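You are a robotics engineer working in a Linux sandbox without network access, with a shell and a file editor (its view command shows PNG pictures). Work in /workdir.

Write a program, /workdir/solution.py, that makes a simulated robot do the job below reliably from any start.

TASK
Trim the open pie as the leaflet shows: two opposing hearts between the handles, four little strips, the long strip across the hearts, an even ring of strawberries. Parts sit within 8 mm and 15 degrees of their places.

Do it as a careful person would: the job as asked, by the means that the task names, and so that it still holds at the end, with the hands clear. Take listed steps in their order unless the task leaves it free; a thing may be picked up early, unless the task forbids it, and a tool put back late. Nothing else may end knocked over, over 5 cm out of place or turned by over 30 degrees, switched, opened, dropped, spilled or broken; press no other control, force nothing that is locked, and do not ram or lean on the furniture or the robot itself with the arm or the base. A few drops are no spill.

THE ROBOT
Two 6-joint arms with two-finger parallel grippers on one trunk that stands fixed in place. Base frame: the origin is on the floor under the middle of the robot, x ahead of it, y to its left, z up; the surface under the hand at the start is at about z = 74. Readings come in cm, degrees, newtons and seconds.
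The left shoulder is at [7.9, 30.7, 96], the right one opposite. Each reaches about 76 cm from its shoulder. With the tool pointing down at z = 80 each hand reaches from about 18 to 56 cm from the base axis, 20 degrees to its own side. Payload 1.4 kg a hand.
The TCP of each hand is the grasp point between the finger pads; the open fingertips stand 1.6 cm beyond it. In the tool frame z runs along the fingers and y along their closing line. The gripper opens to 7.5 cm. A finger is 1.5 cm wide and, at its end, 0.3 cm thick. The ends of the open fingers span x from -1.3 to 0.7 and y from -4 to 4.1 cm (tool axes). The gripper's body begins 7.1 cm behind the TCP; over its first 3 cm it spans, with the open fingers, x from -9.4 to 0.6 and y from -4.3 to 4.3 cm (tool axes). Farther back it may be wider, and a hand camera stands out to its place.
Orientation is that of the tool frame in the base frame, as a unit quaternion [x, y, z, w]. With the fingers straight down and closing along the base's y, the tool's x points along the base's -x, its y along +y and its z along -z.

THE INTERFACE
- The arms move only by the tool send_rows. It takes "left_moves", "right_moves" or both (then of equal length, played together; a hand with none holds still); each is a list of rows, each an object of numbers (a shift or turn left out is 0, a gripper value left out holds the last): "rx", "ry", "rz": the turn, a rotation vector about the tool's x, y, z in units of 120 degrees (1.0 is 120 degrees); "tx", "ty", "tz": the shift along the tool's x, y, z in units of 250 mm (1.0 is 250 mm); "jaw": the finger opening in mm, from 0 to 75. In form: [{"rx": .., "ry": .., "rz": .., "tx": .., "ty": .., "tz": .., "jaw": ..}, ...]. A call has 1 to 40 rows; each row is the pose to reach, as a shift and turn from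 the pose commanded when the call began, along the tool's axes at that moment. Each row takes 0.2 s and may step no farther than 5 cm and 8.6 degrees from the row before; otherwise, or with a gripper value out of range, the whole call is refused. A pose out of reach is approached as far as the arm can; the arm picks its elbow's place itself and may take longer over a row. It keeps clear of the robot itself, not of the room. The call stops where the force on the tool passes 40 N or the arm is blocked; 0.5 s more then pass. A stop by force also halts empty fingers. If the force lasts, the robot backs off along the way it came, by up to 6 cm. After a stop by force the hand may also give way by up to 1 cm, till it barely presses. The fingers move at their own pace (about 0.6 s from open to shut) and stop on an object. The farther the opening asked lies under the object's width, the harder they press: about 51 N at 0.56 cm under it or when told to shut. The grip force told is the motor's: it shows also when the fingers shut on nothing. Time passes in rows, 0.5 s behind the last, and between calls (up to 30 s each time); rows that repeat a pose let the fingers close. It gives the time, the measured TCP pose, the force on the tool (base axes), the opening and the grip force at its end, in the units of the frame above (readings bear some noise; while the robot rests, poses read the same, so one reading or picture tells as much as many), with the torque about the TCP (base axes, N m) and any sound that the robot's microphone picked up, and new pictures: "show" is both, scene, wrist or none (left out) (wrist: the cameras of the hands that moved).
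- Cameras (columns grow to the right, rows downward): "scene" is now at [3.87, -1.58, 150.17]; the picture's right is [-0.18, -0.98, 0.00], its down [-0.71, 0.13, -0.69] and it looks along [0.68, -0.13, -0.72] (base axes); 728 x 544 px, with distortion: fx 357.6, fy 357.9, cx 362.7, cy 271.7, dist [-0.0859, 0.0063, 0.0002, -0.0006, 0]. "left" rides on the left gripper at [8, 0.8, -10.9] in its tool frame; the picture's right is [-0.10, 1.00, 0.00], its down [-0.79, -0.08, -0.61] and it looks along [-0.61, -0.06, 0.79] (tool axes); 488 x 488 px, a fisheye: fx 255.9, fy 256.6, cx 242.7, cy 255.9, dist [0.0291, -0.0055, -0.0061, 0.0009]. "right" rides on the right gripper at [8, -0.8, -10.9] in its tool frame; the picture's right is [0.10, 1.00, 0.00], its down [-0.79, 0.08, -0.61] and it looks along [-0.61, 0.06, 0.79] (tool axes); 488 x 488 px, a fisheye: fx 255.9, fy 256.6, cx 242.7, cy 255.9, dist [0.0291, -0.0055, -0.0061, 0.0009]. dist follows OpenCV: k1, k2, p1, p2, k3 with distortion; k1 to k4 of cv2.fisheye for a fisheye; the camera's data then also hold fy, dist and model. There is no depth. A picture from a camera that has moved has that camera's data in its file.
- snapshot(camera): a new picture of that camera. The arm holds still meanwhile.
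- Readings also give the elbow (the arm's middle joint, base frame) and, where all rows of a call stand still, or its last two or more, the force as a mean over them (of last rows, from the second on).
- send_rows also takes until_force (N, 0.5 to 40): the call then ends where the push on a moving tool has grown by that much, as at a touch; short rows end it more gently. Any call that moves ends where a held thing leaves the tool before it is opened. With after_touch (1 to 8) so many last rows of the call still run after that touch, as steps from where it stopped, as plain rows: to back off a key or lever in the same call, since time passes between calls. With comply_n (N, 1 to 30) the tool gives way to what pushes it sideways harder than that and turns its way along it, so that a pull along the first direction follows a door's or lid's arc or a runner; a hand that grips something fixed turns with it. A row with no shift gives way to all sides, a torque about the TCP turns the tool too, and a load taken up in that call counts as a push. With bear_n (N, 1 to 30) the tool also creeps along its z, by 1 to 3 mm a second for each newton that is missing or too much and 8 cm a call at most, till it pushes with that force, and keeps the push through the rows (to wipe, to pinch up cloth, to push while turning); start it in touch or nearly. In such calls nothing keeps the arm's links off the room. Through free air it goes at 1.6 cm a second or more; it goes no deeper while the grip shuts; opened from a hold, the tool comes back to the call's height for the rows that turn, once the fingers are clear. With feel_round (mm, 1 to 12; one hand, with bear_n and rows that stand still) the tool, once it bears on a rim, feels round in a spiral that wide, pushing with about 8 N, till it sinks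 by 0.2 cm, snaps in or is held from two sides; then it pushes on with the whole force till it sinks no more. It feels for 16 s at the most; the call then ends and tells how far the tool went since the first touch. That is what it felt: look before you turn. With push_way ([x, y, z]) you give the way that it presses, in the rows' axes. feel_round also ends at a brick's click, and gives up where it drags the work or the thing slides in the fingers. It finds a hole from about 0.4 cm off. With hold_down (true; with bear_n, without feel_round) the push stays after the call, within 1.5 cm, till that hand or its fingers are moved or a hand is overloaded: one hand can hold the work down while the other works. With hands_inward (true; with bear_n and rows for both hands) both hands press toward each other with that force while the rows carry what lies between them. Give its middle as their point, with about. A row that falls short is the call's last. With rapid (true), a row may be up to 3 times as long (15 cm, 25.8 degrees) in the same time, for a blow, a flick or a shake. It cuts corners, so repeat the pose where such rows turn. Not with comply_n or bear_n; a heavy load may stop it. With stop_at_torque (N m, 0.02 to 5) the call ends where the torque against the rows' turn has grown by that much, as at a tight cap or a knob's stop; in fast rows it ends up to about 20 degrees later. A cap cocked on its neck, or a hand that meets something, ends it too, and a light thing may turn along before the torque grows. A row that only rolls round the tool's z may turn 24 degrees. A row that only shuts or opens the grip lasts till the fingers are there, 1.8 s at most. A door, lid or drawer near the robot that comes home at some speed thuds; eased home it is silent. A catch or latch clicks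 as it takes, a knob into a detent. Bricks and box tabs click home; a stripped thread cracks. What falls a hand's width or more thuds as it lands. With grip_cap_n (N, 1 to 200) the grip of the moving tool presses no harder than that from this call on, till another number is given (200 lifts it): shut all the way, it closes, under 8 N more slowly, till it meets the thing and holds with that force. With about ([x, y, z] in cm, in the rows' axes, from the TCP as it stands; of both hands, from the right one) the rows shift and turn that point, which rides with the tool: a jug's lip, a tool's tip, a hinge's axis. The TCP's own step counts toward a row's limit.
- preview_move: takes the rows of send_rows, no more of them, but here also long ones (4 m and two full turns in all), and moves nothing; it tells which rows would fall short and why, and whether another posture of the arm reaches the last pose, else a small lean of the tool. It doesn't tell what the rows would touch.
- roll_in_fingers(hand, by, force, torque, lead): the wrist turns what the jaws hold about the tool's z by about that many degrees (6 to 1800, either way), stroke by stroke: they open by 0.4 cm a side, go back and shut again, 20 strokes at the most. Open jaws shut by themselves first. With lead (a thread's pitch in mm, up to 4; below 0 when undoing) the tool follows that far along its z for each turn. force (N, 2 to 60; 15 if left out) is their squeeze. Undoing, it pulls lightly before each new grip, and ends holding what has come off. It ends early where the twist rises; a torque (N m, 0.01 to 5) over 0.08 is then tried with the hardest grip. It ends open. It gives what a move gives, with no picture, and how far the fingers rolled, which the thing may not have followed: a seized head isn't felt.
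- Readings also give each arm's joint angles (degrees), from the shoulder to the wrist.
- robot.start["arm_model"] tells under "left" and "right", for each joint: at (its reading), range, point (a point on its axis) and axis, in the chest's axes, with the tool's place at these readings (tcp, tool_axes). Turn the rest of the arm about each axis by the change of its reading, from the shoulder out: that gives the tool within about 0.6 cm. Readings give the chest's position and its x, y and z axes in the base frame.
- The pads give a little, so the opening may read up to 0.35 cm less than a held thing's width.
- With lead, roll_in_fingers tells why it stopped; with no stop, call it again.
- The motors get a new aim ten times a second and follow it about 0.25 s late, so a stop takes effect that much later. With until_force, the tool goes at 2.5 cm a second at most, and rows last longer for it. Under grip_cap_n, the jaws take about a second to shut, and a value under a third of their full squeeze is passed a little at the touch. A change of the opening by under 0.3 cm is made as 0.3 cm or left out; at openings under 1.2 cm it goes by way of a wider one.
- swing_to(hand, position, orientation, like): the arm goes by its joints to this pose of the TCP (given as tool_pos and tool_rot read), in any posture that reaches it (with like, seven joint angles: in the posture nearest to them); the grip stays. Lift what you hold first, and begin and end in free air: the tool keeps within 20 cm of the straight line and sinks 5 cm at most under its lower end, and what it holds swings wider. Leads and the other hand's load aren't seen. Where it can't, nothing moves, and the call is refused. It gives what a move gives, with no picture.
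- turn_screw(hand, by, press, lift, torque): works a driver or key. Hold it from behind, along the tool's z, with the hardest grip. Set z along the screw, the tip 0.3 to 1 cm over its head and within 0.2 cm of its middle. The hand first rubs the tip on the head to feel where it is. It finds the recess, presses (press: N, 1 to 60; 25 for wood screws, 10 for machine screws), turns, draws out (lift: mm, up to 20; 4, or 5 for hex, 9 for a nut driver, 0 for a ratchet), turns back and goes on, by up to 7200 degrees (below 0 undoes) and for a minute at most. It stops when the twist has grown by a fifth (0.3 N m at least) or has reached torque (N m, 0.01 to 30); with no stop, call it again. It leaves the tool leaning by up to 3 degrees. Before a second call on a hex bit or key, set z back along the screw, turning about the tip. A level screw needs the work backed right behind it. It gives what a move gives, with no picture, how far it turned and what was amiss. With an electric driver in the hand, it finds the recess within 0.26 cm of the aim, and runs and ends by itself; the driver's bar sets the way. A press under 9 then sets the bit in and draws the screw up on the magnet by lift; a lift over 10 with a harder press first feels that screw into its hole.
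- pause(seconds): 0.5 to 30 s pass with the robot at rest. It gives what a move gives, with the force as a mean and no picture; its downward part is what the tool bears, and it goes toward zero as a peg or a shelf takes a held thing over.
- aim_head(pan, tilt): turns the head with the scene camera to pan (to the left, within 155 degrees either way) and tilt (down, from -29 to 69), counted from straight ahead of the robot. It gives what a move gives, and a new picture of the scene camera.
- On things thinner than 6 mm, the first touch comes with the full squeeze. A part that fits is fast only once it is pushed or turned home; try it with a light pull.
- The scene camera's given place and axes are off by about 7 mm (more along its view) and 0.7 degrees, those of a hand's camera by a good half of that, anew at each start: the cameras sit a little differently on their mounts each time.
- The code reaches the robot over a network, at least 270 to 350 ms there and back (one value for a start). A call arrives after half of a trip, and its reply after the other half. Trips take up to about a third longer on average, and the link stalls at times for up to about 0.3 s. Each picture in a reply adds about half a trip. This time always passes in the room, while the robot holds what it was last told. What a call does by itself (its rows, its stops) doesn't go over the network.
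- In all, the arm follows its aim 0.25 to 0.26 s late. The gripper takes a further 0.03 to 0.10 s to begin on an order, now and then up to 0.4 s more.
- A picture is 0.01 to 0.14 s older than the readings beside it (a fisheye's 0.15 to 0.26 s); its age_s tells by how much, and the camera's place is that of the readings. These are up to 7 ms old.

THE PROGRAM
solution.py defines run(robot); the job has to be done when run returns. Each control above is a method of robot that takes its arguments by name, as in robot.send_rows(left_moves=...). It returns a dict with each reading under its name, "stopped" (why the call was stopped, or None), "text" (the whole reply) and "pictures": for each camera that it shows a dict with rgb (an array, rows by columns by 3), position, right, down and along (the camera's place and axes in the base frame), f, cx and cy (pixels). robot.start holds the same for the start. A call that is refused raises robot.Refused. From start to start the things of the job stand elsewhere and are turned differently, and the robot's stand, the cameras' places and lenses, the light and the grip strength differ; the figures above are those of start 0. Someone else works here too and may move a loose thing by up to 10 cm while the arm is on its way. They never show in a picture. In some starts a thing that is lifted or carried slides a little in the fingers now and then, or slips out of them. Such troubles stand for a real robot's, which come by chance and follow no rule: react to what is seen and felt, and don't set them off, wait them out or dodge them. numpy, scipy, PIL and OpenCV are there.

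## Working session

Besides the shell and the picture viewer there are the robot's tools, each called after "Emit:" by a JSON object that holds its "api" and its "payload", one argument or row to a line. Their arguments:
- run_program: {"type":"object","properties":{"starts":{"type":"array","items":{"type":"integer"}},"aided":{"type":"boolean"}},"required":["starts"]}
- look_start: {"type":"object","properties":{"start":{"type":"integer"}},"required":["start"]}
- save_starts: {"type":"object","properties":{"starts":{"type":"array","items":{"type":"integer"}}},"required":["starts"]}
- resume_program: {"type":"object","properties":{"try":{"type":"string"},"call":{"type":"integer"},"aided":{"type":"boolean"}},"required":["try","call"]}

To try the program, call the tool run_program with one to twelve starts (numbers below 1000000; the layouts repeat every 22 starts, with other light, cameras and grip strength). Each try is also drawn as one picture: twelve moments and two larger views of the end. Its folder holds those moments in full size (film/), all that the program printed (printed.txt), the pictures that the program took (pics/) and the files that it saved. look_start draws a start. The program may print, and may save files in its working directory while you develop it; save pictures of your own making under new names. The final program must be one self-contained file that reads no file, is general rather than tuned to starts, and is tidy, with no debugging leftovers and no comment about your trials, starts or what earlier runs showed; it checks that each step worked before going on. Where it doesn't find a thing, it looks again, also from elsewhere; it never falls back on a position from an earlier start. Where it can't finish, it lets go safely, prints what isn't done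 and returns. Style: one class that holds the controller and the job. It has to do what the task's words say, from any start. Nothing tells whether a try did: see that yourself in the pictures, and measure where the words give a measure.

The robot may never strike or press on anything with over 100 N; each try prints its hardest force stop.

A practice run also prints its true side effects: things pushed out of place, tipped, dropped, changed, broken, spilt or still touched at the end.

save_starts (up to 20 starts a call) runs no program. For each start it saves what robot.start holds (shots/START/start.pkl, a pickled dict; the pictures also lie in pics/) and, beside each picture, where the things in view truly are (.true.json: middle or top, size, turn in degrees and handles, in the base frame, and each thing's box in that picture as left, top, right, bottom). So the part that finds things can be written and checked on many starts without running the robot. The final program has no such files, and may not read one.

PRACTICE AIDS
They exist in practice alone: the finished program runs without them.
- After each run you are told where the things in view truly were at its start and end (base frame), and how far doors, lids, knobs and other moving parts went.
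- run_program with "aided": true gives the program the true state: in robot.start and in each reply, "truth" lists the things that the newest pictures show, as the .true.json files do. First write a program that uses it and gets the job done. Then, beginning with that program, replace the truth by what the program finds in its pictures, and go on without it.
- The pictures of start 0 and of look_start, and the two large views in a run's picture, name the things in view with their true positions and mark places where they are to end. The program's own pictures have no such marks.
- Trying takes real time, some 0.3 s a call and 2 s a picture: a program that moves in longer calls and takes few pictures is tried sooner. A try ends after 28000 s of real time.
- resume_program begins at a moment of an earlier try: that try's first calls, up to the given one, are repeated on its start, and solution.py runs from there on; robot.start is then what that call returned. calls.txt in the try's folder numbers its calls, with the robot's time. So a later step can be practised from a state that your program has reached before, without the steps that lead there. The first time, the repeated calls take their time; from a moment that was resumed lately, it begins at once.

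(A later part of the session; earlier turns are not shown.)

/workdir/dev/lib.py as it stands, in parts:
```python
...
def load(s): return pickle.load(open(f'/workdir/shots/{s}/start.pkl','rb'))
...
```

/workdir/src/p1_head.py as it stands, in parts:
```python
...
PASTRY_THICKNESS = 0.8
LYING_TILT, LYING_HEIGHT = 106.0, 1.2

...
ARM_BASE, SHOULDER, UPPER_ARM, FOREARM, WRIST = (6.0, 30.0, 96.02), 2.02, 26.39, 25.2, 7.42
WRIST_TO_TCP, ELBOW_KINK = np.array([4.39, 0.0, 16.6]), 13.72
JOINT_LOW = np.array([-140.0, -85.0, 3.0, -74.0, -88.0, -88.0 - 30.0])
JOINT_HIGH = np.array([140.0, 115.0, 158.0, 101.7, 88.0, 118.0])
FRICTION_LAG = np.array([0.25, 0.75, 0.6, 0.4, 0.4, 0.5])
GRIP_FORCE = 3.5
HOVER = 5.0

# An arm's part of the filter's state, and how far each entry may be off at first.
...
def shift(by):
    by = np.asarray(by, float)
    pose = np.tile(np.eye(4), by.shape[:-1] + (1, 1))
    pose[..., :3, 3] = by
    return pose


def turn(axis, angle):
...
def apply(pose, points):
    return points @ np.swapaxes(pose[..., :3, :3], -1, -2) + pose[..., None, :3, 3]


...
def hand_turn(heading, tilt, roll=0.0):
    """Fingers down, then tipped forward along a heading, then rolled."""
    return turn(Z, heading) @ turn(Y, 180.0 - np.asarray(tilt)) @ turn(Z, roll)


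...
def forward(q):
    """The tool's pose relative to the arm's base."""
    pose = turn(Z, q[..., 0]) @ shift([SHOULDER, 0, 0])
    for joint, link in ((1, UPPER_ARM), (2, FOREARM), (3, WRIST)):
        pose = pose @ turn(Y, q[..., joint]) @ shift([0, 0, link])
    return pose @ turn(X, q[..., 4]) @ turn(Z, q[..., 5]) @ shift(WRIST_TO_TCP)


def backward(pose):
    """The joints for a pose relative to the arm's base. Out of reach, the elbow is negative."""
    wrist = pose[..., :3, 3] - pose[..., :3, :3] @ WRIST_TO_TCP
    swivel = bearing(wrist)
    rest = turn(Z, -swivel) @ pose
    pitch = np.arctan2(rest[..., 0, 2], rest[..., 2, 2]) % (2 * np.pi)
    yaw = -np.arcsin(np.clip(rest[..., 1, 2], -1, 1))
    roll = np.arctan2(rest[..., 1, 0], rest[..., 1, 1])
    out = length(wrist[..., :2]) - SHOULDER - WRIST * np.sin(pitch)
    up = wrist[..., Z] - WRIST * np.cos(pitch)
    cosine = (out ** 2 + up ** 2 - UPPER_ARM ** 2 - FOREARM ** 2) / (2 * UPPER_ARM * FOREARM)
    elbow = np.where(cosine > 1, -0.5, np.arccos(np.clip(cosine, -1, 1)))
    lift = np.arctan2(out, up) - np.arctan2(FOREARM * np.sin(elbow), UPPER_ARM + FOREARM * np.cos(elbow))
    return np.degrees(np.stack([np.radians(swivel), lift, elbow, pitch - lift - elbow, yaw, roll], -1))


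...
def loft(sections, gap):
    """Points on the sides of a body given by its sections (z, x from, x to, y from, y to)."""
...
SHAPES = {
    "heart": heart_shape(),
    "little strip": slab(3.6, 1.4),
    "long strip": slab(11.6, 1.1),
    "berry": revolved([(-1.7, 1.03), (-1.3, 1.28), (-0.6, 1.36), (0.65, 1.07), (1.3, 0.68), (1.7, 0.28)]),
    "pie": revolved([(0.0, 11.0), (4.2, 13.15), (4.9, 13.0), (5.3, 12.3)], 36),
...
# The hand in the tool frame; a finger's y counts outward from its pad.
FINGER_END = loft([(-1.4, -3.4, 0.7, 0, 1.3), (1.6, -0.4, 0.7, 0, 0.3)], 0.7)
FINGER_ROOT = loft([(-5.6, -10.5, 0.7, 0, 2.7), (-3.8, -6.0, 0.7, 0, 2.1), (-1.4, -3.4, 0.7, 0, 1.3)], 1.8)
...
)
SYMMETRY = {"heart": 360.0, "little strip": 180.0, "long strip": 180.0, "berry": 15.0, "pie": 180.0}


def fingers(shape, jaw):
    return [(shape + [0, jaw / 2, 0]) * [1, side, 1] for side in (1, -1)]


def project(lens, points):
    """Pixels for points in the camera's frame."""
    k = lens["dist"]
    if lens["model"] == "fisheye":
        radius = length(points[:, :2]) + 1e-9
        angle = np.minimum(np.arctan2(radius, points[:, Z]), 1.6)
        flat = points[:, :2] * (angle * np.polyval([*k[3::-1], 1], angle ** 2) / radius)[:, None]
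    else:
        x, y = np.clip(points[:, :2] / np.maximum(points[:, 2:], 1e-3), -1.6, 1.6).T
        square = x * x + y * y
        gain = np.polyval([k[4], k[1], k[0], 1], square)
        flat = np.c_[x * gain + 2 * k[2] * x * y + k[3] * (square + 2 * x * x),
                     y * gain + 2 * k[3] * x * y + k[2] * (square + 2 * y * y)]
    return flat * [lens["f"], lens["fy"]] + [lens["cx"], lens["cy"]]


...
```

```bash
cd /workdir && cat dev/lib.py dev/off.py dev/base.py dev/t1.py dev/t3.py; cat solution.py | head -150
```

```text
import numpy as np, cv2, pickle, json
from scipy.spatial.transform import Rotation as Rot
def load(s): return pickle.load(open(f'/workdir/shots/{s}/start.pkl','rb'))
def truth(s):
    T={}
    for c in ['scene','left','right']:
        for t in json.load(open(f'/workdir/shots/{s}/pics/000_{c}.true.json'))['things']:
            T[(t['name'],tuple(t['centre']))]=t
    return list(T.values())
def camR(p): 
    R=np.array([p['right'],p['down'],p['along']],float).T
    u,_,v=np.linalg.svd(R); return u@v
def K(p): return np.array([[p['f'],0,p['cx']],[0,p['fy'],p['cy']],[0,0,1.]])
def rays_c(p,uv):
    uv=np.asarray(uv,float).reshape(-1,2)
    if p['model']=='fisheye':
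        x=(uv[:,0]-p['cx'])/p['f']; y=(uv[:,1]-p['cy'])/p['fy']
        r=np.hypot(x,y)+1e-12; k=p['dist']; t=r.copy()
        for _ in range(8):
            t2=t*t; t=r/(1+t2*(k[0]+t2*(k[1]+t2*(k[2]+t2*k[3]))))
        return np.c_[np.sin(t)*x/r,np.sin(t)*y/r,np.cos(t)]
    n=cv2.undistortPoints(uv.reshape(-1,1,2),K(p),np.asarray(p['dist'],float)).reshape(-1,2)
    d=np.c_[n,np.ones(len(n))]; return d/np.linalg.norm(d,axis=1,keepdims=True)
def proj_c(p,X):
    X=np.asarray(X,float).reshape(-1,3)
    if p['model']=='fisheye':
        r=np.hypot(X[:,0],X[:,1])+1e-12; t=np.arctan2(r,X[:,2]); k=p['dist']; t2=t*t
        td=t*(1+t2*(k[0]+t2*(k[1]+t2*(k[2]+t2*k[3]))))
        return np.c_[p['cx']+p['f']*td*X[:,0]/r,p['cy']+p['fy']*td*X[:,1]/r]
    x=X[:,0]/X[:,2]; y=X[:,1]/X[:,2]; k1,k2,p1,p2,k3=p['dist']; r2=x*x+y*y
    g=1+r2*(k1+r2*(k2+r2*k3))
    return np.c_[p['cx']+p['f']*(x*g+2*p1*x*y+p2*(r2+2*x*x)),p['cy']+p['fy']*(y*g+p1*(r2+2*y*y)+2*p2*x*y)]
def proj(p,X): return proj_c(p,(np.asarray(X,float).reshape(-1,3)-p['position'])@camR(p))
def onplane(p,uv,z):
    d=rays_c(p,uv)@camR(p).T; o=np.asarray(p['position'],float)
    return o+d*((z-o[2])/d[:,2])[:,None]
class Arm:
    def __init__(s,st,hand):
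        m=st['arm_model'][hand]; idx=[0,1,3,4,5,6]
        s.at=np.array(m['at'])[idx]; s.rng=np.array(m['range'])[idx]
        s.pt=np.array(m['point'])[idx]+[0,0,96]; s.ax=np.array(m['axis'])[idx]; s.ax/=np.linalg.norm(s.ax,axis=1,keepdims=True)
        s.tcp=np.array(m['tcp'])+[0,0,96]; s.R0=np.array(m['tool_axes']).T
    def fk(s,q,full=False):
        R=np.eye(3); t=np.zeros(3); P=[];A=[]
        for i in range(6):
            P.append(R@s.pt[i]+t);A.append(R@s.ax[i])
            Ri=cv2.Rodrigues(s.ax[i]*np.radians(q[i]-s.at[i]))[0]
            t=t+R@(s.pt[i]-Ri@s.pt[i]); R=R@Ri
        if full: return R@s.tcp+t,R@s.R0,np.array(P),np.array(A)
        return R@s.tcp+t,R@s.R0
    def ik(s,p,R,q0=None,n=60):
        q=np.array(s.at if q0 is None else q0,float)
        for _ in range(n):
            x,Rq,P,A=s.fk(q,True)
            e=np.r_[p-x,15*cv2.Rodrigues(R@Rq.T)[0].ravel()]
            if np.linalg.norm(e)<0.01: break
            J=np.vstack([np.cross(A,x-P).T,15*A.T])
            dq=np.degrees(np.linalg.solve(J.T@J+0.3*np.eye(6),J.T@e))
            dq*=min(1,20/np.abs(dq).max())
            q=np.clip(q+dq,s.rng[:,0],s.rng[:,1])
        return q,np.linalg.norm(e)
def toolR(az,tilt,roll=0):
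    return (Rot.from_euler('z',az,degrees=True)*Rot.from_euler('y',180-tilt,degrees=True)*Rot.from_euler('z',roll,degrees=True)).as_matrix()
def pic(path):
    p=json.load(open(path.replace('.png','.json'))); p['rgb']=cv2.imread(path)[:,:,::-1].copy()
    for k in ('position','right','down','along','dist'): p[k]=np.array(p[k],float)
    return p
def save(name,im): cv2.imwrite('/workdir/tmp/'+name+'.png',np.clip(im,0,255).astype(np.uint8)[...,::-1] if im.ndim==3 else np.clip(im,0,255).astype(np.uint8))
import sys,pickle,time,json; sys.path.insert(0,'/workdir/dev')
import lib
exec(open('/workdir/src/p1_head.py').read()+open('/workdir/src/p2_see.py').read())
np.set_printoptions(precision=2,suppress=True,linewidth=200)
def overlay(c,view,k=2):
    im=cv2.resize(np.ascontiguousarray(view.lens['rgb']),None,fx=k,fy=k,interpolation=cv2.INTER_CUBIC).astype(float)*1.25
    im[cv2.resize(view.hidden,None,fx=k,fy=k,interpolation=0)>0]+=[0,0,40]
    cam=c.camera_pose(view); L=[t for t in (c.pie,*c.parts) if t.origin is not None]
    if view.camera!='scene': L.append(Record(kind='fingers',origin=np.eye(4),hand=view.camera,seen=c.looks,lost=False))
    for t in L:
        rel=inverse(cam)@c.pose(t)
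        if unit(rel[:3,3])[2]<.2: continue
        col=(0,255,0) if t.seen==c.looks else (255,0,255) if t.lost else (255,255,0)
        if t.kind=='berry' and c.is_lying(t) and t.seen==c.looks: col=(0,255,255)
        for P,N,*_ in c.edges_of(view,t,inverse(rel)[:3,3]):
            for u,v in (project(view.lens,apply(rel,P))+.5)*k:
                if 0<=u<im.shape[1]-1 and 0<=v<im.shape[0]-1: im[int(v):int(v)+1+(k>2),int(u):int(u)+1+(k>2)]=col
    return im if view.camera=='scene' else im[::-1,::-1]
def mapim(c):
    im=np.zeros(MAP_SHAPE+(3,)); im[c.table]=110; im[c.ground>74.1]=(200,200,120); im[c.clutter]=(60,60,200)
    for t in (c.pie,*c.parts):
        if t.origin is not None: draw(im,apply(c.pose(t),SHAPES[t.kind]),(255,0,255) if t.lost else (200,0,0) if t.kind in('berry','pie') else (255,255,255))
    return im[::-1,::-1]
NAME={'thick pastry heart':'heart','little pastry strip':'little strip','long pastry strip':'long strip','hulled strawberry':'berry','open strawberry pie':'pie'}
import numpy as np, cv2, pickle
from scipy.spatial.transform import Rotation as Rot
def toolR(az,tilt,roll=0):
    return (Rot.from_euler('z',az,degrees=True)*Rot.from_euler('y',180-tilt,degrees=True)*Rot.from_euler('z',roll,degrees=True)).as_matrix()
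class Ctl:
    def __init__(s,robot):
        s.robot=robot; s.cmd={}; s.log=[]; s.last=robot.start
    def rec(s,h,r,tag):
        s.last=r; s.log.append(dict(tag=tag,h=h,cmd=s.cmd[h],r={k:v for k,v in r.items() if k not in('text',)}))
        if r['stopped']: print(tag,r['stopped'])
        return r
    def swing(s,h,p,R,tag='swing'):
        try: r=s.robot.swing_to(hand=h,position=[float(v) for v in p],orientation=list(Rot.from_matrix(R).as_quat()))
        except s.robot.Refused as e: print('refused',h,p,e); return
        s.cmd[h]=(np.array(p,float),R); return s.rec(h,r,tag)
    def move(s,h,p,R=None,step=3,hold=0,jaw=None,tag='move',**k):
        p0,R0=s.cmd[h]; R=R0 if R is None else R; p=np.array(p,float)
        t=R0.T@(p-p0); w=Rot.from_matrix(R0.T@R).as_rotvec(degrees=True)
        n=int(max(1,np.ceil(np.linalg.norm(t)/step),np.ceil(np.linalg.norm(w)/7)))
        rows=[dict(zip(('tx','ty','tz','rx','ry','rz'),map(float,np.r_[t/25,w/120]*i/n))) for i in list(range(1,n+1))+[n]*hold]
        if jaw is not None:
            for x in rows: x['jaw']=jaw
        r=s.robot.send_rows(**{h+'_moves':rows},**k); s.cmd[h]=(p,R); return s.rec(h,r,tag)
    def by(s,h,d,**k): return s.move(h,s.cmd[h][0]+d,**k)
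    def snap(s,h,tag='snap'):
        r=s.robot.snapshot(camera=h); s.log.append(dict(tag=tag,h=h,cmd=s.cmd.get(h),r=dict({k:v for k,v in s.last.items() if k!='pictures'},pictures=r['pictures'],truth=r.get('truth'))))
    def dump(s): pickle.dump(dict(start=s.robot.start,log=s.log),open('log.pkl','wb'))
from off import *
ims=[]
for s in range(40):
    st=lib.load(s); c=PieTrimmer(Record(start=st)); t0=time.time()
    v=c.make_view('scene',st['pictures']['scene']); c.map_table(v); c.study(v)
    T=lib.truth(s); e=[]
    for t in c.resting():
        cand=[x for x in T if NAME[x['name']]==t.kind]
        if cand: x=min(cand,key=lambda x:length(c.position(t)-x['centre'])); e.append((length(c.position(t)-x['centre']),wrap(c.yaw(t)-x['yaw'],SYMMETRY[t.kind]) if t.kind!='berry' else 0, t.kind=='berry' and c.is_lying(t)!=(x['tilt']>5)))
    e=np.array(e)
    print(s,'%.1fs'%(time.time()-t0),'pie',None if c.pie.lost else (c.position(c.pie)[:2],round(c.yaw(c.pie))),[sum(t.kind==k for t in c.resting()) for k in ('heart','little strip','long strip','berry')],'err',np.sort(e[:,0])[-3:],'yaw',np.abs(e[:,1]).max().round(),'mode',e[:,2].sum())
    if s<12: ims.append(cv2.resize(mapim(c),None,fx=.6,fy=.6))
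    if s==0: lib.save('m0',overlay(c,v,3)[650:1350,450:1800])
lib.save('a',np.vstack([np.hstack(ims[i*4:i*4+4]) for i in range(3)]))
from off import *
V=pickle.load(open('/workdir/tmp/views.pkl','rb'))
s=int(sys.argv[1]); show=[int(x) for x in sys.argv[2:]]
D=pickle.load(open(f'/workdir/runs/011_start{s}/log.pkl','rb')); c=PieTrimmer(Record(start=D['start']))
T={}
for e in D['log']:
    for t in e['r'].get('truth') or []: T[tuple(np.round(t['centre'],0))]=t
T=list(T.values())
p=[e for e in D['log'] if e['tag']=='head'][0]['r']['pictures']['scene']
v=c.make_view('scene',p); c.map_table(v); c.study(v); print([sum(t.kind==k for t in c.resting()) for k in ('heart','little strip','long strip','berry')])
S=[e for e in D['log'] if e['tag']=='snap']; ims=[]
for i,e in enumerate(S):
    h=e['h']; c.reading=e['r']; q=c.joints(h); qc=backward(inverse(shift(arm_base(h)))@shift(e['cmd'][0])@np.block([[e['cmd'][1],np.zeros((3,1))],[np.zeros((1,3)),1]]))
    c.arms[h].lean=np.clip((qc[0]-q[0])/.25,-1,1)
    t0=time.time(); v=c.make_view(h,e['r']['pictures'][h]); pre=c.camera_pose(v); c.study(v); cam=c.camera_pose(v)
    ref=[p for p in V if p['s']==s and p['i']==i][0]; ref=c.told_pose(ref); err=[]
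    for t in c.resting():
        if t.seen==c.looks:
            P=apply(ref@inverse(cam),c.position(t)[None])[0]; x=min(T,key=lambda x:length(P-x['centre']))
            if length(P-cam[:3,3])<32: err.append(P-x['centre'])
    err=np.array(err).reshape(-1,3); err=err[length(err)<3]
    print(i,h[0],'%.1fs'%(time.time()-t0),'step',unrigid(inverse(pre)@cam),'dz %.2f tilt %.2f'%(cam[2,3]-ref[2,3],np.degrees(length(cam[2,:3]-ref[2,:3]))),'n',len(err),'err',abs(err).max(0) if len(err) else '','pie' if c.pie.seen==c.looks else '','lost',sum(t.lost for t in c.parts),'ly',sum(c.is_lying(t) for t in c.resting()))
    if i in show: ims.append(overlay(c,v,2))
for h in HANDS: print(h,c.state[c.arms[h].slots[MOUNT]],[p for p in V if p['s']==s and p['h']==h][0]['mount'],c.state[c.arms[h].slots[SLACK]])
if ims: lib.save('a',np.hstack(ims))
import numpy as np, cv2, pickle
from scipy.spatial.transform import Rotation as Rot
def toolR(az,tilt,roll=0):
    return (Rot.from_euler('z',az,degrees=True)*Rot.from_euler('y',180-tilt,degrees=True)*Rot.from_euler('z',roll,degrees=True)).as_matrix()
class Ctl:
    def __init__(s,robot):
        s.robot=robot; s.cmd={}; s.log=[]; s.last=robot.start
    def rec(s,h,r,tag):
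        s.last=r; s.log.append(dict(tag=tag,h=h,cmd=s.cmd[h],r={k:v for k,v in r.items() if k not in('text',)}))
        if r['stopped']: print(tag,r['stopped'])
        return r
    def swing(s,h,p,R,tag='swing'):
        try: r=s.robot.swing_to(hand=h,position=[float(v) for v in p],orientation=list(Rot.from_matrix(R).as_quat()))
        except s.robot.Refused as e: print('refused',h,p,e); return
        s.cmd[h]=(np.array(p,float),R); return s.rec(h,r,tag)
    def move(s,h,p,R=None,step=3,hold=0,jaw=None,tag='move',**k):
        p0,R0=s.cmd[h]; R=R0 if R is None else R; p=np.array(p,float)
        t=R0.T@(p-p0); w=Rot.from_matrix(R0.T@R).as_rotvec(degrees=True)
        n=int(max(1,np.ceil(np.linalg.norm(t)/step),np.ceil(np.linalg.norm(w)/7)))
        rows=[dict(zip(('tx','ty','tz','rx','ry','rz'),map(float,np.r_[t/25,w/120]*i/n))) for i in list(range(1,n+1))+[n]*hold]
        if jaw is not None:
            for x in rows: x['jaw']=jaw
        r=s.robot.send_rows(**{h+'_moves':rows},**k); s.cmd[h]=(p,R); return s.rec(h,r,tag)
    def by(s,h,d,**k): return s.move(h,s.cmd[h][0]+d,**k)
    def snap(s,h,tag='snap'):
        r=s.robot.snapshot(camera=h); s.log.append(dict(tag=tag,h=h,cmd=s.cmd.get(h),r=dict({k:v for k,v in s.last.items() if k!='pictures'},pictures=r['pictures'],truth=r.get('truth'))))
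    def dump(s): pickle.dump(dict(start=s.robot.start,log=s.log),open('log.pkl','wb'))
class Arm:
    def __init__(s,st,hand):
        m=st['arm_model'][hand]; idx=[0,1,3,4,5,6]
        s.at=np.array(m['at'])[idx]; s.rng=np.array(m['range'])[idx]
        s.pt=np.array(m['point'])[idx]+[0,0,96]; s.ax=np.array(m['axis'])[idx]; s.ax/=np.linalg.norm(s.ax,axis=1,keepdims=True)
        s.tcp=np.array(m['tcp'])+[0,0,96]; s.R0=np.array(m['tool_axes']).T
    def fk(s,q,full=False):
        R=np.eye(3); t=np.zeros(3); P=[];A=[]
        for i in range(6):
            P.append(R@s.pt[i]+t);A.append(R@s.ax[i])
            Ri=cv2.Rodrigues(s.ax[i]*np.radians(q[i]-s.at[i]))[0]
            t=t+R@(s.pt[i]-Ri@s.pt[i]); R=R@Ri
        if full: return R@s.tcp+t,R@s.R0,np.array(P),np.array(A)
        return R@s.tcp+t,R@s.R0
    def ik(s,p,R,q0=None,n=60):
        q=np.array(s.at if q0 is None else q0,float)
        for _ in range(n):
            x,Rq,P,A=s.fk(q,True)
            e=np.r_[p-x,15*cv2.Rodrigues(R@Rq.T)[0].ravel()]
            if np.linalg.norm(e)<0.01: break
            J=np.vstack([np.cross(A,x-P).T,15*A.T])
            dq=np.degrees(np.linalg.solve(J.T@J+0.3*np.eye(6),J.T@e))
            dq*=min(1,20/np.abs(dq).max())
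            q=np.clip(q+dq,s.rng[:,0],s.rng[:,1])
        return q,np.linalg.norm(e)
def run(robot):
    c=Ctl(robot); rng=np.random.default_rng(1)
    T=robot.start['truth']
    P=np.mean([t['centre'] for t in T if 'pastry' in t['name']],0); B=np.mean([t['centre'] for t in T if 'straw' in t['name']],0)
    c.swing('left',[30,45,97],toolR(0,5)); c.swing('right',[30,-45,97],toolR(0,5))
    for h,sy in (('left',1),('right',-1)):
        a=Arm(robot.start,h); n=0; q=a.at
        c.by(h,0,jaw=35,hold=2)
        while n<24:
            C=P if h=='left' else (B if n<12 else np.array([60,-15,0]) if P[1]>10 else np.array([50,-35,0]))
            p=np.array([C[0]+rng.uniform(-8,10),C[1]+rng.uniform(-10,10),rng.uniform(84,92)])
            az=np.degrees(np.arctan2(p[1]-30*sy,p[0]-6))
            R=toolR(az+rng.uniform(-110,110)*(n%2),rng.uniform(-10,45))
            qq,e=a.ik(p,R,[0,40,90,40,90,0])
            if e>0.02 or qq[2]<22 or np.any(qq<a.rng[:,0]+3) or np.any(qq>a.rng[:,1]-3) or (p+R@[9,0,-11])[2]<86: continue
            c.move(h,c.cmd[h][0]+[0,0,0.01])
            if c.swing(h,p,R) is None: continue
            c.rec(h,robot.pause(seconds=0.5),'pause'); c.snap(h); n+=1
        c.swing(h,[30,45*sy,97],toolR(0,5))
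    c.rec('left',robot.aim_head(pan=-10,tilt=55),'head')
    c.rec('left',robot.aim_head(pan=10,tilt=60),'head')
    c.dump()
```

View /workdir/start0/pics/000_scene.png

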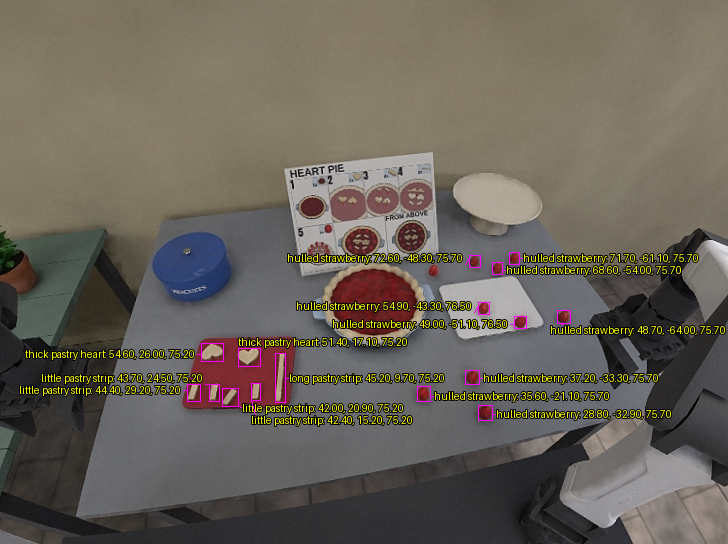

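```bash
cd /workdir/dev && cat b2.py b3.py b4.py t4.py; python t1.py
```

```text
from lib import *
from scipy.optimize import least_squares
np.set_printoptions(precision=3,suppress=True,linewidth=200)
V=pickle.load(open('/workdir/tmp/views.pkl','rb'))
TT={}
for s in (8,9,20):
    D=pickle.load(open(f'/workdir/runs/011_start{s}/log.pkl','rb')); T={}
    for e in D['log']:
        for t in e['r'].get('truth') or []: T[tuple(np.round(t['centre'],0))]=t
    TT[s]=list(T.values())
def field(p):
    im=cv2.GaussianBlur(p['rgb'].astype(np.float32),(0,0),0.7); return (im[...,0]-im[...,1])/(im[...,0]+im[...,1]+8)-.33,im
def planes(p,f):
    "edge pixels -> rays, outward normals (world)"
    cs,_=cv2.findContours((f>0).astype(np.uint8),cv2.RETR_LIST,cv2.CHAIN_APPROX_NONE); uv=np.vstack([c[:,0] for c in cs])
    g=cv2.GaussianBlur(f,(0,0),1.5); G=np.c_[cv2.Sobel(g,-1,1,0)[uv[:,1],uv[:,0]],cv2.Sobel(g,-1,0,1)[uv[:,1],uv[:,0]]]; n=-G/(np.linalg.norm(G,axis=1,keepdims=True)+1e-9)
    s=np.arange(-1,2.01,.25); U=(uv[:,None]+s[None,:,None]*n[:,None]).astype(np.float32); c=cv2.remap(f,U[...,0],U[...,1],cv2.INTER_LINEAR)
    uv=uv+n*(-1+.25*(c>0).sum(1)-.125)[:,None]; R=camR(p); d=rays_c(p,uv)@R.T; t=rays_c(p,uv+.5*n[:,::-1]*[1,-1])@R.T-d
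    N=np.cross(d,t); N/=np.linalg.norm(N,axis=1,keepdims=True)+1e-12; N*=np.sign((N*(rays_c(p,uv+n)@R.T-d)).sum(1))[:,None]
    return uv,n,d,N
if __name__=='__main__':
  for s in TT: print([t for t in TT[s] if 'pie' in t['name'] or t['tilt']>0][:3], {t['name'] for t in TT[s]})
  A=[]
  for p in V:
    f,im=field(p); uv,n,d,N=planes(p,f); o=p['position']
    for t in TT[p['s']]:
        if t['name']!='hulled strawberry' or t['tilt']>0: continue
        c=np.array(t['centre']); L=np.linalg.norm(c-o)
        if L>28: continue
        k=(np.linalg.norm(np.cross(d,c-o),axis=1)<2.2)&(d@(c-o)>0); h=N[k]@(o-c)
        if k.sum()<40 or np.linalg.norm(N[k].mean(0))>.15 or h.min()<1: continue
        A.append(np.c_[np.degrees(np.arcsin(N[k,2])),h])
  A=np.vstack(A); print(len(A))
  e=np.arange(-55,56,5); h=np.array([np.median(A[abs(A[:,0]-x)<2.5,1]) for x in e]); 
  dh=np.gradient(h,np.radians(e)); r=np.radians(e)
  print(np.c_[e,h,h*np.cos(r)-dh*np.sin(r),1.7+h*np.sin(r)+dh*np.cos(r)])
from b2 import *
from a10 import ortho
C=np.array([51,-35.]); W=[p for p in V if p['s']==8 and np.linalg.norm(p['position'][:2]-C)<32]
print(len(W))
E=[]
for p in W:
    f,im=field(p); uv,n,d,N=planes(p,f); o=p['position']
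    U=(uv+4*n).astype(np.float32); c=cv2.remap(im,U[:,:1],U[:,1:],cv2.INTER_LINEAR)[:,0]
    g=o[:2]+d[:,:2]*((78.6-o[2])/d[:,2])[:,None]-C; r=np.linalg.norm(g,axis=1)
    k=(abs(r-11)<1.3)&(c[:,1]>45)&((c[:,1]-c[:,2])/(c[:,1]+c[:,2])>.1)&((N[:,:2]*g).sum(1)>0)
    E.append(np.c_[np.tile(o,(k.sum(),1)),d[k],np.full(k.sum(),p['i'])])
E=np.vstack(E); o,d=E[:,:3],E[:,3:6]
def res(x,full=False):
    cx,cy,zf,r0,w,top=x; t=np.linspace(0,np.pi/2,12); z=zf+(top-zf)*np.sin(t); r=r0+w*(1-np.cos(t))
    g=o[:,None,:2]+d[:,None,:2]*((z-o[:,2:])/d[:,2:])[...,None]-[cx,cy]; D=np.linalg.norm(g,axis=2)-r
    if full: k=D.argmax(1); gg=g[np.arange(len(k)),k]; return D.max(1),np.degrees(np.arctan2(gg[:,1],gg[:,0])),k
    return D.max(1)
s=least_squares(res,[51,-35,78.3,11.1,1,79.2],loss='cauchy',f_scale=.25); print(s.x,np.median(abs(s.fun)))
r,ph,k=res(s.x,True)
for sel,name in ((k==0,'foot'),(k>3,'shoulder')):
    sel=sel&(abs(r)<.6); amp=[2*np.mean(r[sel]*np.exp(1j*n*np.radians(ph[sel]))) for n in range(30)]
    print(name,sel.sum(),[(n,round(abs(a),3),round(np.degrees(np.angle(a)))) for n,a in enumerate(amp) if abs(a)>.035])
ims=[]
for i,c in ((37,(51,-49)),(45,(51,-49)),(43,(51,-49)),(36,(51,-21)),(47,(51,-21)),(40,(51,-21))):
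    p=[p for p in W if p['i']==i][0]; im=np.ascontiguousarray(ortho(p,c,77.8,6,40)*1.3)
    for k in range(0,480,40): im[k,::4]=im[::4,k]=(255,255,0)
    ims.append(im)
save('a',np.vstack([np.hstack(ims[:3]),np.hstack(ims[3:])]))
from b2 import *
def R_(ax,d): return Rot.from_euler(ax,d,degrees=True).as_matrix()
def fk(r,side,g):
    bx,by,off,z0,L1,L2,L3,tx,tz,e=g
    R=R_('z',-side*r[0]); p=np.array([bx,by*side,z0])+R@[off,0,0]
    R=R@R_('y',r[1]); p=p+R@[0,0,L1]
    R=R@R_('y',r[3]-e); p=p+R@[0,0,L2]
    R=R@R_('y',r[4]+e); p=p+R@[0,0,L3]
    R=R@R_('x',-side*(r[5]-90))@R_('z',-side*r[6]); return p+R@[tx,0,tz],R
S=[]
for s in (8,9,20):
    D=pickle.load(open(f'/workdir/runs/011_start{s}/log.pkl','rb'))
    S+=[(e['r'][e['h']+'_joint angles'],1 if e['h']=='left' else -1,e['r'][e['h']+'_tool_pos'],Rot.from_quat(e['r'][e['h']+'_tool_rot']).as_matrix()) for e in D['log'] if e['tag']=='pause']
def res(g): return np.concatenate([np.r_[fk(r,sd,g)[0]-p,.3*Rot.from_matrix(fk(r,sd,g)[1]@R.T).as_rotvec(degrees=True)] for r,sd,p,R in S])
g0=[6,30,2,96,26.4,25.2,7.4,4.45,16.6,13.76]; print(res(g0).reshape(-1,6).std(0),res(g0).reshape(-1,6).mean(0))
s=least_squares(res,g0); print(s.x,s.fun.reshape(-1,6).std(0))
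# colours
def at(p,X):
    uv=proj(p,X); k=(uv>20).all(1)&(uv[:,0]<468)&(uv[:,1]<225); uv=uv[k].astype(int); return cv2.blur(p['rgb'].astype(np.float32),(3,3))[uv[:,1],uv[:,0]]
def st(n,c,g):
    c=np.vstack(c); 
    if len(c)<3: return
    c=c/g; R,G,B=c.T; q=lambda v:np.percentile(v,[10,50,90])
    print('  %-7s'%n,'lum',q(c.mean(1)).round(),'rho',q((R-G)/(R+G)).round(2),'yel',q((G-B)/(G+B)).round(2),'blue',q((B-R)/(B+R)).round(2))
t=np.linspace(0,6.28,30)
for s,h in ((8,'left'),(8,'right'),(9,'left'),(20,'left'),(20,'right')):
    W=[p for p in V if p['s']==s and p['h']==h]; tb=[at(p,np.c_[np.full(20,33.),np.linspace(-60,30,20),np.full(20,74)]) for p in W]; g=np.median(np.vstack(tb),0); print(s,h,g); g=g/g.mean()
    st('table',tb,g)
    st('pastry',[at(p,[np.add(x['centre'],[0,0,.4]) for x in TT[s] if 'pastry' in x['name']]) for p in W],g)
    st('berry',[at(p,[x['centre'] for x in TT[s] if 'hulled' in x['name']]) for p in W],g)
    if s==8:
        st('crust',[at(p,np.c_[51+12*np.cos(t),-35+12*np.sin(t),t*0+79.1]) for p in W],g)
        st('fill',[at(p,np.c_[51+7*np.cos(t),-35+7*np.sin(t),t*0+78.3]) for p in W],g)
        st('handle',[at(p,[[51,-20,78],[51,-50,78]]) for p in W],g)
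from off import *
ims=[];M=[]
for s in range(40):
    st=lib.load(s); c=PieTrimmer(Record(start=st))
    for h in HANDS:
        v=c.make_view(h,st['pictures'][h]); tips = Record(kind="fingers", slots=np.zeros(0, int), origin=np.eye(4), hand=h)
        f=c.fit(v,tips)
        if f.gain is not None: c.accept(tips,f)
        m=c.state[c.arms[h].slots[MOUNT]]; M.append(np.r_[h=='left',f.misfit,f.surprise,m])
        if s in (20,8,9,3):
            print(s,h,M[-1]); im=overlay(c,v,6); ims.append(np.hstack([im[1300:1640,840:1140],im[1300:1640,1660:1960]]))
M=np.array(M)
for k in (0,1): m=M[(M[:,0]==k)&(M[:,1]<.4)]; print(len(m),m.mean(0),m.std(0))
lib.save('a',np.vstack([np.hstack(ims[i*2:i*2+2]) for i in range(4)]))
0 1.5s pie (array([ 62.38, -14.99]), 89) [2, 4, 1, 10] err [ 1.59  1.83 13.42] yaw 3.0 mode 0.0
1 1.3s pie (array([ 61.57, -15.71]), 89) [2, 4, 1, 10] err [0.98 1.01 7.97] yaw 2.0 mode 0.0
2 1.4s pie (array([63.03,  4.88]), 90) [0, 4, 1, 10] err [ 2.14  6.84 12.34] yaw 25.0 mode 0.0
3 1.5s pie (array([61.14, -6.81]), 87) [1, 4, 0, 10] err [2.28 2.43 8.53] yaw 3.0 mode 0.0
4 1.3s pie (array([ 61.78, -14.46]), 89) [2, 4, 1, 10] err [1.55 1.58 7.74] yaw 2.0 mode 0.0
5 0.5s pie None [0, 0, 0, 3] err [1.14 1.15 1.38] yaw 0.0 mode 0.0
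6 1.5s pie (array([62.85, -5.65]), 90) [2, 4, 1, 10] err [2.51 2.86 4.94] yaw 3.0 mode 0.0
7 1.0s pie (array([ 63.54, -10.44]), 89) [2, 4, 1, 2] err [2.92 3.06 3.18] yaw 1.0 mode 0.0
8 1.2s pie (array([ 51.36, -35.04]), 89) [1, 3, 1, 8] err [1.29 1.46 1.63] yaw 3.0 mode 0.0
9 1.4s pie (array([ 62.14, -15.04]), 89) [2, 4, 1, 10] err [ 1.84  7.86 54.66] yaw 2.0 mode 2.0
10 1.4s pie (array([ 67.2 , -11.14]), 89) [2, 4, 1, 10] err [1.97 1.98 4.54] yaw 4.0 mode 0.0
11 1.1s pie (array([67.01, -4.36]), 90) [0, 0, 0, 10] err [1.44 1.47 9.44] yaw 0.0 mode 0.0
12 1.9s pie None [2, 4, 0, 10] err [ 4.29  4.85 10.03] yaw 3.0 mode 0.0
13 1.1s pie (array([67.2 , -0.77]), 88) [0, 0, 0, 10] err [0.98 1.01 9.96] yaw 0.0 mode 0.0
14 1.5s pie (array([62.3 , -4.36]), 90) [2, 4, 1, 10] err [ 1.49  1.56 12.31] yaw 2.0 mode 1.0
15 1.1s pie (array([63.09, -4.98]), 90) [2, 4, 1, 5] err [ 1.97  2.05 10.34] yaw 2.0 mode 0.0
16 1.4s pie (array([ 63.48, -14.46]), 89) [2, 4, 1, 10] err [ 2.74  2.78 11.82] yaw 2.0 mode 0.0
17 0.8s pie (array([62.91, -4.83]), 88) [0, 0, 0, 5] err [1.52 1.52 1.6 ] yaw 0.0 mode 0.0
18 1.1s pie (array([61.71,  0.57]), 90) [2, 4, 1, 4] err [0.91 1.16 8.54] yaw 3.0 mode 0.0
19 1.1s pie (array([62.73, -4.43]), 90) [0, 0, 0, 10] err [ 2.27  2.41 11.12] yaw 0.0 mode 1.0
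20 1.2s pie None [0, 0, 0, 10] err [ 0.65  0.69 12.9 ] yaw 0.0 mode 1.0
21 0.7s pie (array([63.39, -5.46]), 89) [0, 0, 0, 3] err [ 1.82  1.94 13.72] yaw 0.0 mode 0.0
22 1.2s pie (array([ 61.2, -15. ]), 89) [2, 4, 1, 7] err [ 0.97  1.   13.42] yaw 3.0 mode 0.0
23 0.6s pie None [0, 0, 0, 4] err [1.51 1.56 1.6 ] yaw 0.0 mode 0.0
24 1.1s pie (array([63.28,  5.24]), 89) [0, 0, 0, 10] err [2.19 2.37 6.84] yaw 0.0 mode 0.0
25 1.5s pie (array([62.77, -5.98]), 89) [2, 4, 1, 10] err [ 2.5  7.  52.7] yaw 1.0 mode 1.0
26 1.2s pie (array([ 61.81, -15.36]), 89) [2, 4, 1, 4] err [1.3  1.32 8.41] yaw 1.0 mode 1.0
27 0.4s pie None [0, 0, 0, 3] err [1.51 1.51 1.6 ] yaw 0.0 mode 0.0
28 1.2s pie (array([62.86, -5.4 ]), 90) [2, 4, 1, 6] err [2.24 2.74 5.14] yaw 3.0 mode 0.0
29 1.0s pie (array([ 61.94, -10.79]), 88) [2, 4, 1, 3] err [1.71 1.81 1.93] yaw 3.0 mode 0.0
30 1.1s pie (array([ 52.7 , -35.58]), 89) [1, 3, 1, 8] err [1.96 2.31 2.57] yaw 3.0 mode 0.0
31 1.3s pie (array([ 62.36, -14.28]), 89) [2, 4, 1, 10] err [ 2.13  7.55 55.85] yaw 3.0 mode 2.0
32 1.2s pie (array([67.96, -9.64]), 89) [2, 4, 1, 7] err [2.35 2.45 5.79] yaw 2.0 mode 0.0
33 1.4s pie (array([68.17, -4.07]), 90) [2, 4, 1, 10] err [2.26 2.33 8.62] yaw 4.0 mode 0.0
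34 1.3s pie (array([62.19, -5.71]), 88) [1, 4, 0, 10] err [ 2.06  2.14 10.85] yaw 3.0 mode 0.0
35 1.2s pie (array([67.62,  0.89]), 91) [0, 0, 0, 10] err [2.27 2.3  9.11] yaw 0.0 mode 0.0
36 1.4s pie (array([61.6, -5.8]), 90) [2, 4, 1, 10] err [ 1.18  1.22 11.05] yaw 2.0 mode 1.0
37 1.3s pie (array([62.74, -5.1 ]), 89) [2, 4, 1, 10] err [ 1.95  2.13 10.14] yaw 2.0 mode 0.0
38 1.3s pie (array([ 62.75, -15.3 ]), 89) [2, 4, 1, 10] err [ 2.01  2.06 10.78] yaw 2.0 mode 0.0
39 1.2s pie (array([63.04, -5.99]), 89) [2, 4, 1, 5] err [2.26 2.33 2.46] yaw 2.0 mode 0.0
```

```bash
cd /workdir/dev && df -h /workdir | tail -1; du -sh /workdir/runs; python -c "
import pickle,numpy as np
D=pickle.load(open('/workdir/runs/011_start8/log.pkl','rb'))
for tag in ('swing','move','head'):
    e=[e for e in D['log'] if e['tag']==tag][0]; print(tag,{k:(v if k not in('pictures','truth') else list(v)[:3] if k=='pictures' else '') for k,v in e['r'].items()})
m=D['start']['arm_model']; print(m['left']['range'],m['right']['range'])
print({k:v for k,v in D['start']['pictures']['left'].items() if k!='rgb'})
"; ls /workdir/runs/009_start0; cat /workdir/runs/009_start0/printed.txt | head -60
```

```text
/dev/vda        252G  1.9G   80G   3% /
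224M	/workdir/runs
swing {'stopped': None, 't': 1.8, 'left_tool_pos': [30.19, 45.08, 96.88], 'left_tool_rot': [-0.001, 0.999, 0.002, 0.041], 'left_ft_force': [5.2, 3.1, 2.7], 'left_wrist_torque': [-0.02, 0.0, 0.03], 'left_gripper_width': 7.5, 'left_grip_force': 0.0, 'left_joint angles': [-28.9, 7.3, 0.0, 98.7, 69.8, 87.9, -28.7], 'left_elbow': [10.69, 32.59, 122.2], 'right_tool_pos': [16.12, -54.39, 99.67], 'right_tool_rot': [0.001, 1.0, -0.005, -0.001], 'right_ft_force': [0.2, 1.1, -0.7], 'right_wrist_torque': [0.05, 0.0, 0.0], 'right_gripper_width': 7.5, 'right_grip_force': 0.1, 'right_joint angles': [-59.0, 2.2, 0.0, 98.6, 78.8, 90.5, -58.9], 'right_elbow': [7.6, -32.6, 122.4], 'chest position': [0.0, -0.0, 96.01], 'chest axes': [[1.0, 0.0001, 0.0], [-0.0001, 1.0, 0.0], [0.0, 0.0, 1.0]], 'head pan, tilt': [-38.3, 55.8], 'truth': '', 'pictures': []}
move {'stopped': None, 't': 4.8, 'left_tool_pos': [30.1, 45.11, 96.87], 'left_tool_rot': [-0.003, 0.999, 0.001, 0.04], 'left_ft_force': [3.1, 0.1, 0.9], 'left_mean force': [2.44, 0.83, 0.75], 'left_wrist_torque': [0.04, 0.0, 0.02], 'left_gripper_width': 3.5, 'left_grip_force': 0.2, 'left_joint angles': [-29.1, 7.3, 0.0, 98.8, 69.8, 87.9, -28.7], 'left_elbow': [10.69, 32.59, 122.2], 'right_tool_pos': [29.69, -45.0, 97.02], 'right_tool_rot': [-0.002, 0.999, -0.002, 0.039], 'right_ft_force': [-2.4, 1.0, -0.8], 'right_mean force': [-2.39, 0.93, -1.3], 'right_wrist_torque': [0.0, -0.02, 0.01], 'right_gripper_width': 7.5, 'right_grip_force': 0.0, 'right_joint angles': [-29.1, 6.4, 0.0, 99.5, 70.1, 88.0, -29.3], 'right_elbow': [10.3, -32.41, 122.19], "left joints allow a turn about the tool's z of": [90.0, -160.0], 'chest position': [0.0, -0.0, 96.01], 'chest axes': [[1.0, 0.0, 0.0], [0.0, 1.0, 0.0], [0.0, 0.0, 1.0]], 'head pan, tilt':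 [-38.3, 55.8], 'truth': '', 'pictures': []}
head {'stopped': None, 't': 220.0, 'left_tool_pos': [30.14, 45.08, 96.87], 'left_tool_rot': [-0.002, 0.999, 0.001, 0.045], 'left_ft_force': [0.3, 0.3, -0.4], 'left_wrist_torque': [0.01, -0.05, 0.04], 'left_gripper_width': 3.5, 'left_grip_force': 0.1, 'left_joint angles': [-29.2, 6.7, 0.0, 99.3, 69.3, 87.6, -28.9], 'left_elbow': [10.4, 32.5, 122.19], 'right_tool_pos': [30.33, -44.99, 96.84], 'right_tool_rot': [0.003, 0.999, 0.001, 0.044], 'right_ft_force': [2.7, -1.8, 0.6], 'right_wrist_torque': [0.01, -0.05, -0.04], 'right_gripper_width': 3.5, 'right_grip_force': 0.0, 'right_joint angles': [-28.9, 7.3, 0.0, 98.8, 69.5, 87.5, -28.4], 'right_elbow': [10.7, -32.6, 122.2], 'chest position': [0.0, -0.0, 96.01], 'chest axes': [[1.0, 0.0, 0.0], [0.0, 1.0, 0.0], [0.0, 0.0, 1.0]], 'head pan, tilt': [-10.0, 55.0], 'truth': '', 'pictures': ['scene']}
[[-148.0, 173.0], [-88.0, 118.0], [0.0, 0.0], [2.0, 175.0], [-88.0, 88.0], [2.0, 178.0], [-118.0, 118.0]] [[-148.0, 173.0], [-88.0, 118.0], [0.0, 0.0], [2.0, 175.0], [-88.0, 88.0], [2.0, 178.0], [-118.0, 118.0]]
{'position': array([ 19.2 ,  -1.04, 108.46]), 'right': array([ 0.104 ,  0.9945, -0.0012]), 'down': array([ 0.7819, -0.0811,  0.618 ]), 'along': array([ 0.6146, -0.0652, -0.7862]), 'f': 255.9, 'cx': 242.7, 'cy': 255.9, 'fy': 256.6, 'dist': array([ 0.0291, -0.0055, -0.0061,  0.0009]), 'model': 'fisheye', 'age_s': 0.205}
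calls.txt
film
film.png
pics
printed.txt
solution.py
right [39.93, -9.64, 91.29] [-0.005, 1.0, 0.006, 0.004] [27.9, 37.1, 0.0, 70.6, 71.5, 89.6, 27.2]
left [40.41, 1.0, 102.89] [0.472, 0.569, -0.43, 0.519] [22.7, 5.9, 0.0, 126.9, -33.2, 33.7, -8.0]
left [34.44, 1.01, 103.01] [0.496, 0.546, -0.454, 0.499] [25.6, -3.3, 0.0, 136.1, -33.0, 31.6, -8.3]
left [39.85, 6.02, 102.99] [0.472, 0.567, -0.434, 0.517] [14.6, 1.3, 0.0, 130.9, -30.3, 25.3, -10.7]
right [39.93, -10.1, 90.51] [-0.639, 0.769, 0.003, -0.008] [34.8, 36.4, 0.0, 73.6, 70.9, 89.8, -44.7]
right [39.85, -9.83, 90.63] [0.639, 0.769, -0.006, -0.004] [24.5, 26.3, 0.0, 89.0, 65.5, 89.9, 103.9]
```

```bash
cd /workdir/src && python - <<'EOF'
import re
p=open('p1_head.py').read()
p=p.replace('''WRIST_TO_TCP, ELBOW_KINK = np.array([4.39, 0.0, 16.6]), 13.72
JOINT_LOW = np.array([-140.0, -85.0, 3.0, -74.0, -88.0, -88.0 - 30.0])
JOINT_HIGH = np.array([140.0, 115.0, 158.0, 101.7, 88.0, 118.0])
FRICTION_LAG = np.array([0.25, 0.75, 0.6, 0.4, 0.4, 0.5])
GRIP_FORCE = 3.5
HOVER = 5.0
''','''WRIST_TO_TCP, ELBOW_KINK, STRAIGHTEST = np.array([4.39, 0.0, 16.6]), 13.72, 7.0
JOINT_LOW = np.array([-140.0, -85.0, 1.0, -71.0, -85.0, -115.0])
JOINT_HIGH = np.array([140.0, 115.0, 155.0, 99.0, 85.0, 115.0])
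JOINT_COMFORT = np.array([10.0, 10.0, 45.0, 12.0, 20.0, 15.0])
FRICTION_LAG = np.array([0.25, 0.75, 0.6, 0.4, 0.4, 0.5])
PARKED = np.array([62.0, 0.0, 88.0, 90.0, 0.0, 0.0])
ROW_KEYS, ROW_UNITS = ("tx", "ty", "tz", "rx", "ry", "rz"), np.array([25.0] * 3 + [120.0] * 3)
HEAD_AIMS = ((-10.0, 55.0), (-35.0, 50.0), (15.0, 55.0))
GRIP_FORCE, HOVER = 3.5, 5.0
''')
p=p.replace('''    """The joints for a pose relative to the arm's base. Out of reach, the elbow is negative."""''','''    """The joints for a pose relative to the arm's base; beyond its reach the arm is at its straightest."""''')
p=p.replace('''    elbow = np.where(cosine > 1, -0.5, np.arccos(np.clip(cosine, -1, 1)))
''','''    elbow = np.maximum(np.arccos(np.clip(cosine, -1, 1)), np.radians(STRAIGHTEST))
''')
p=p.replace("FINGER_END = loft([(-1.4, -3.4, 0.7, 0, 1.3), (1.6","FINGER_END = loft([(-1.4, -3.4, 0.7, 0, 1.08), (1.6")
p=p.replace('''SYMMETRY = {"heart": 360.0, "little strip": 180.0, "long strip": 180.0, "berry": 15.0, "pie": 180.0}

''','''SYMMETRY = {"heart": 360.0, "little strip": 180.0, "long strip": 180.0, "berry": 15.0, "pie": 180.0}

# Where pastry can be pinched: x, y, the hand's heading, the width between the pads, and a cost.
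PINCHES = {
    "heart": [(-0.64 * side, 0.2, 43.0 * side + about, 4.23, 0.0) for side in (1, -1) for about in (0, 180)]
    + [(0.0, 0.8, heading, 5.0, 0.5) for heading in (90, 270)],
    "little strip": [(0.0, 0.0, 0.0, 1.4, 0.0), (0.0, 0.0, 90.0, 3.6, 0.3)],
    "long strip": [(0.0, 0.0, 0.0, 1.1, 0.0)],
}
# Where a berry can be pinched: height on its axis, how far along the fingers, the width, and a cost.
BERRY_PINCHES = ((-0.6, 1.0, 2.7, 0.0), (-0.2, 1.15, 2.55, 0.6), (0.2, 1.4, 2.35, 1.5))


class Trouble(Exception):
    """A step could not be done."""

''')
p=p.replace('''def project(lens, points):''','''def raised(pose, by):
    return shift([0.0, 0.0, by]) @ pose


def alike(kind, poses):
    """All the poses in which a thing is as good as in the given ones, along a new axis."""
    lying = kind == "berry" and poses[..., Z, Z].max() < 0.8
    return poses[..., None, :, :] @ turn(Z, np.arange(0, 360, 360 if lying else SYMMETRY[kind]))


def resting_pose(kind, spot, floor, yaw, lean=0.0):
    """The pose of a thing that touches the floor under a spot, leaning over toward its yaw."""
    height = -apply(turn(Y, lean), SHAPES[kind])[:, Z].min()
    return shift([spot[X], spot[Y], floor + height]) @ turn(Z, yaw) @ turn(Y, lean)


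def holds_for(kind, lying):
    """The ways to hold a thing: the tool's pose in the thing's frame, the open and shut jaw, and a cost."""
    ways = []
    for tilt in np.arange(-38, 72, 4):
        for x, y, heading, width, cost in PINCHES.get(kind, ()):
            tool = shift([x, y, 0.0]) @ hand_turn(heading, tilt) @ shift([-0.2, 0.0, -1.3])
            ways.append((raised(tool, -0.25 - apply(tool, FINGER_END * [1, 0, 1])[:, Z].min()), width, cost))
        for height, depth, width, cost in BERRY_PINCHES[:(2 if lying else 3) * (kind == "berry")]:
            rolls = (0, -22, 22) if tilt > 52 else (0,)
            turns = [(turn(Y, -LYING_TILT * lying) @ hand_turn(heading, tilt, roll), abs(roll) / 20)
                     for roll in rolls for heading in (0, 180)[:1 + lying]]
            ways += [(shift([0.0, 0.0, height]) @ pose @ shift([-0.15, 0.0, -depth]), width, cost + more)
                     for pose, more in turns]
    return [Record(tool=tool, width=width, jaw=width + gap, cost=cost + more)
            for tool, width, cost in ways for gap, more in ((1.4, 0.0), (0.8, 0.4))]


def project(lens, points):''')
p=p.replace("LYING_TILT, LYING_HEIGHT = 106.0, 1.2","LYING_TILT, RIGHTING_LEAN = 106.0, 20.0")
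open('p1_head.py','w').write(p)
EOF
python - <<'EOF'
exec(open('/workdir/src/p1_head.py').read())
print(resting_pose('berry',[0,0],0,0,106)[2,3], resting_pose('berry',[0,0],0,0,20)[2,3])
for h in (1,-1): print(forward(PARKED*[h,1,1,1,1,1])[:3,3]+[6,30*h,96])
print([(k,l,len(holds_for(k,l))) for k,l in (('heart',0),('little strip',0),('long strip',0),('berry',0),('berry',1))])
EOF
```

```text
1.2077142959350506 1.949758202961483
[17.10563574 50.88666304 99.11089086]
[ 17.10563574 -50.88666304  99.11089086]
[('heart', 0, 336), ('little strip', 0, 112), ('long strip', 0, 56), ('berry', 0, 228), ('berry', 1, 304)]
```

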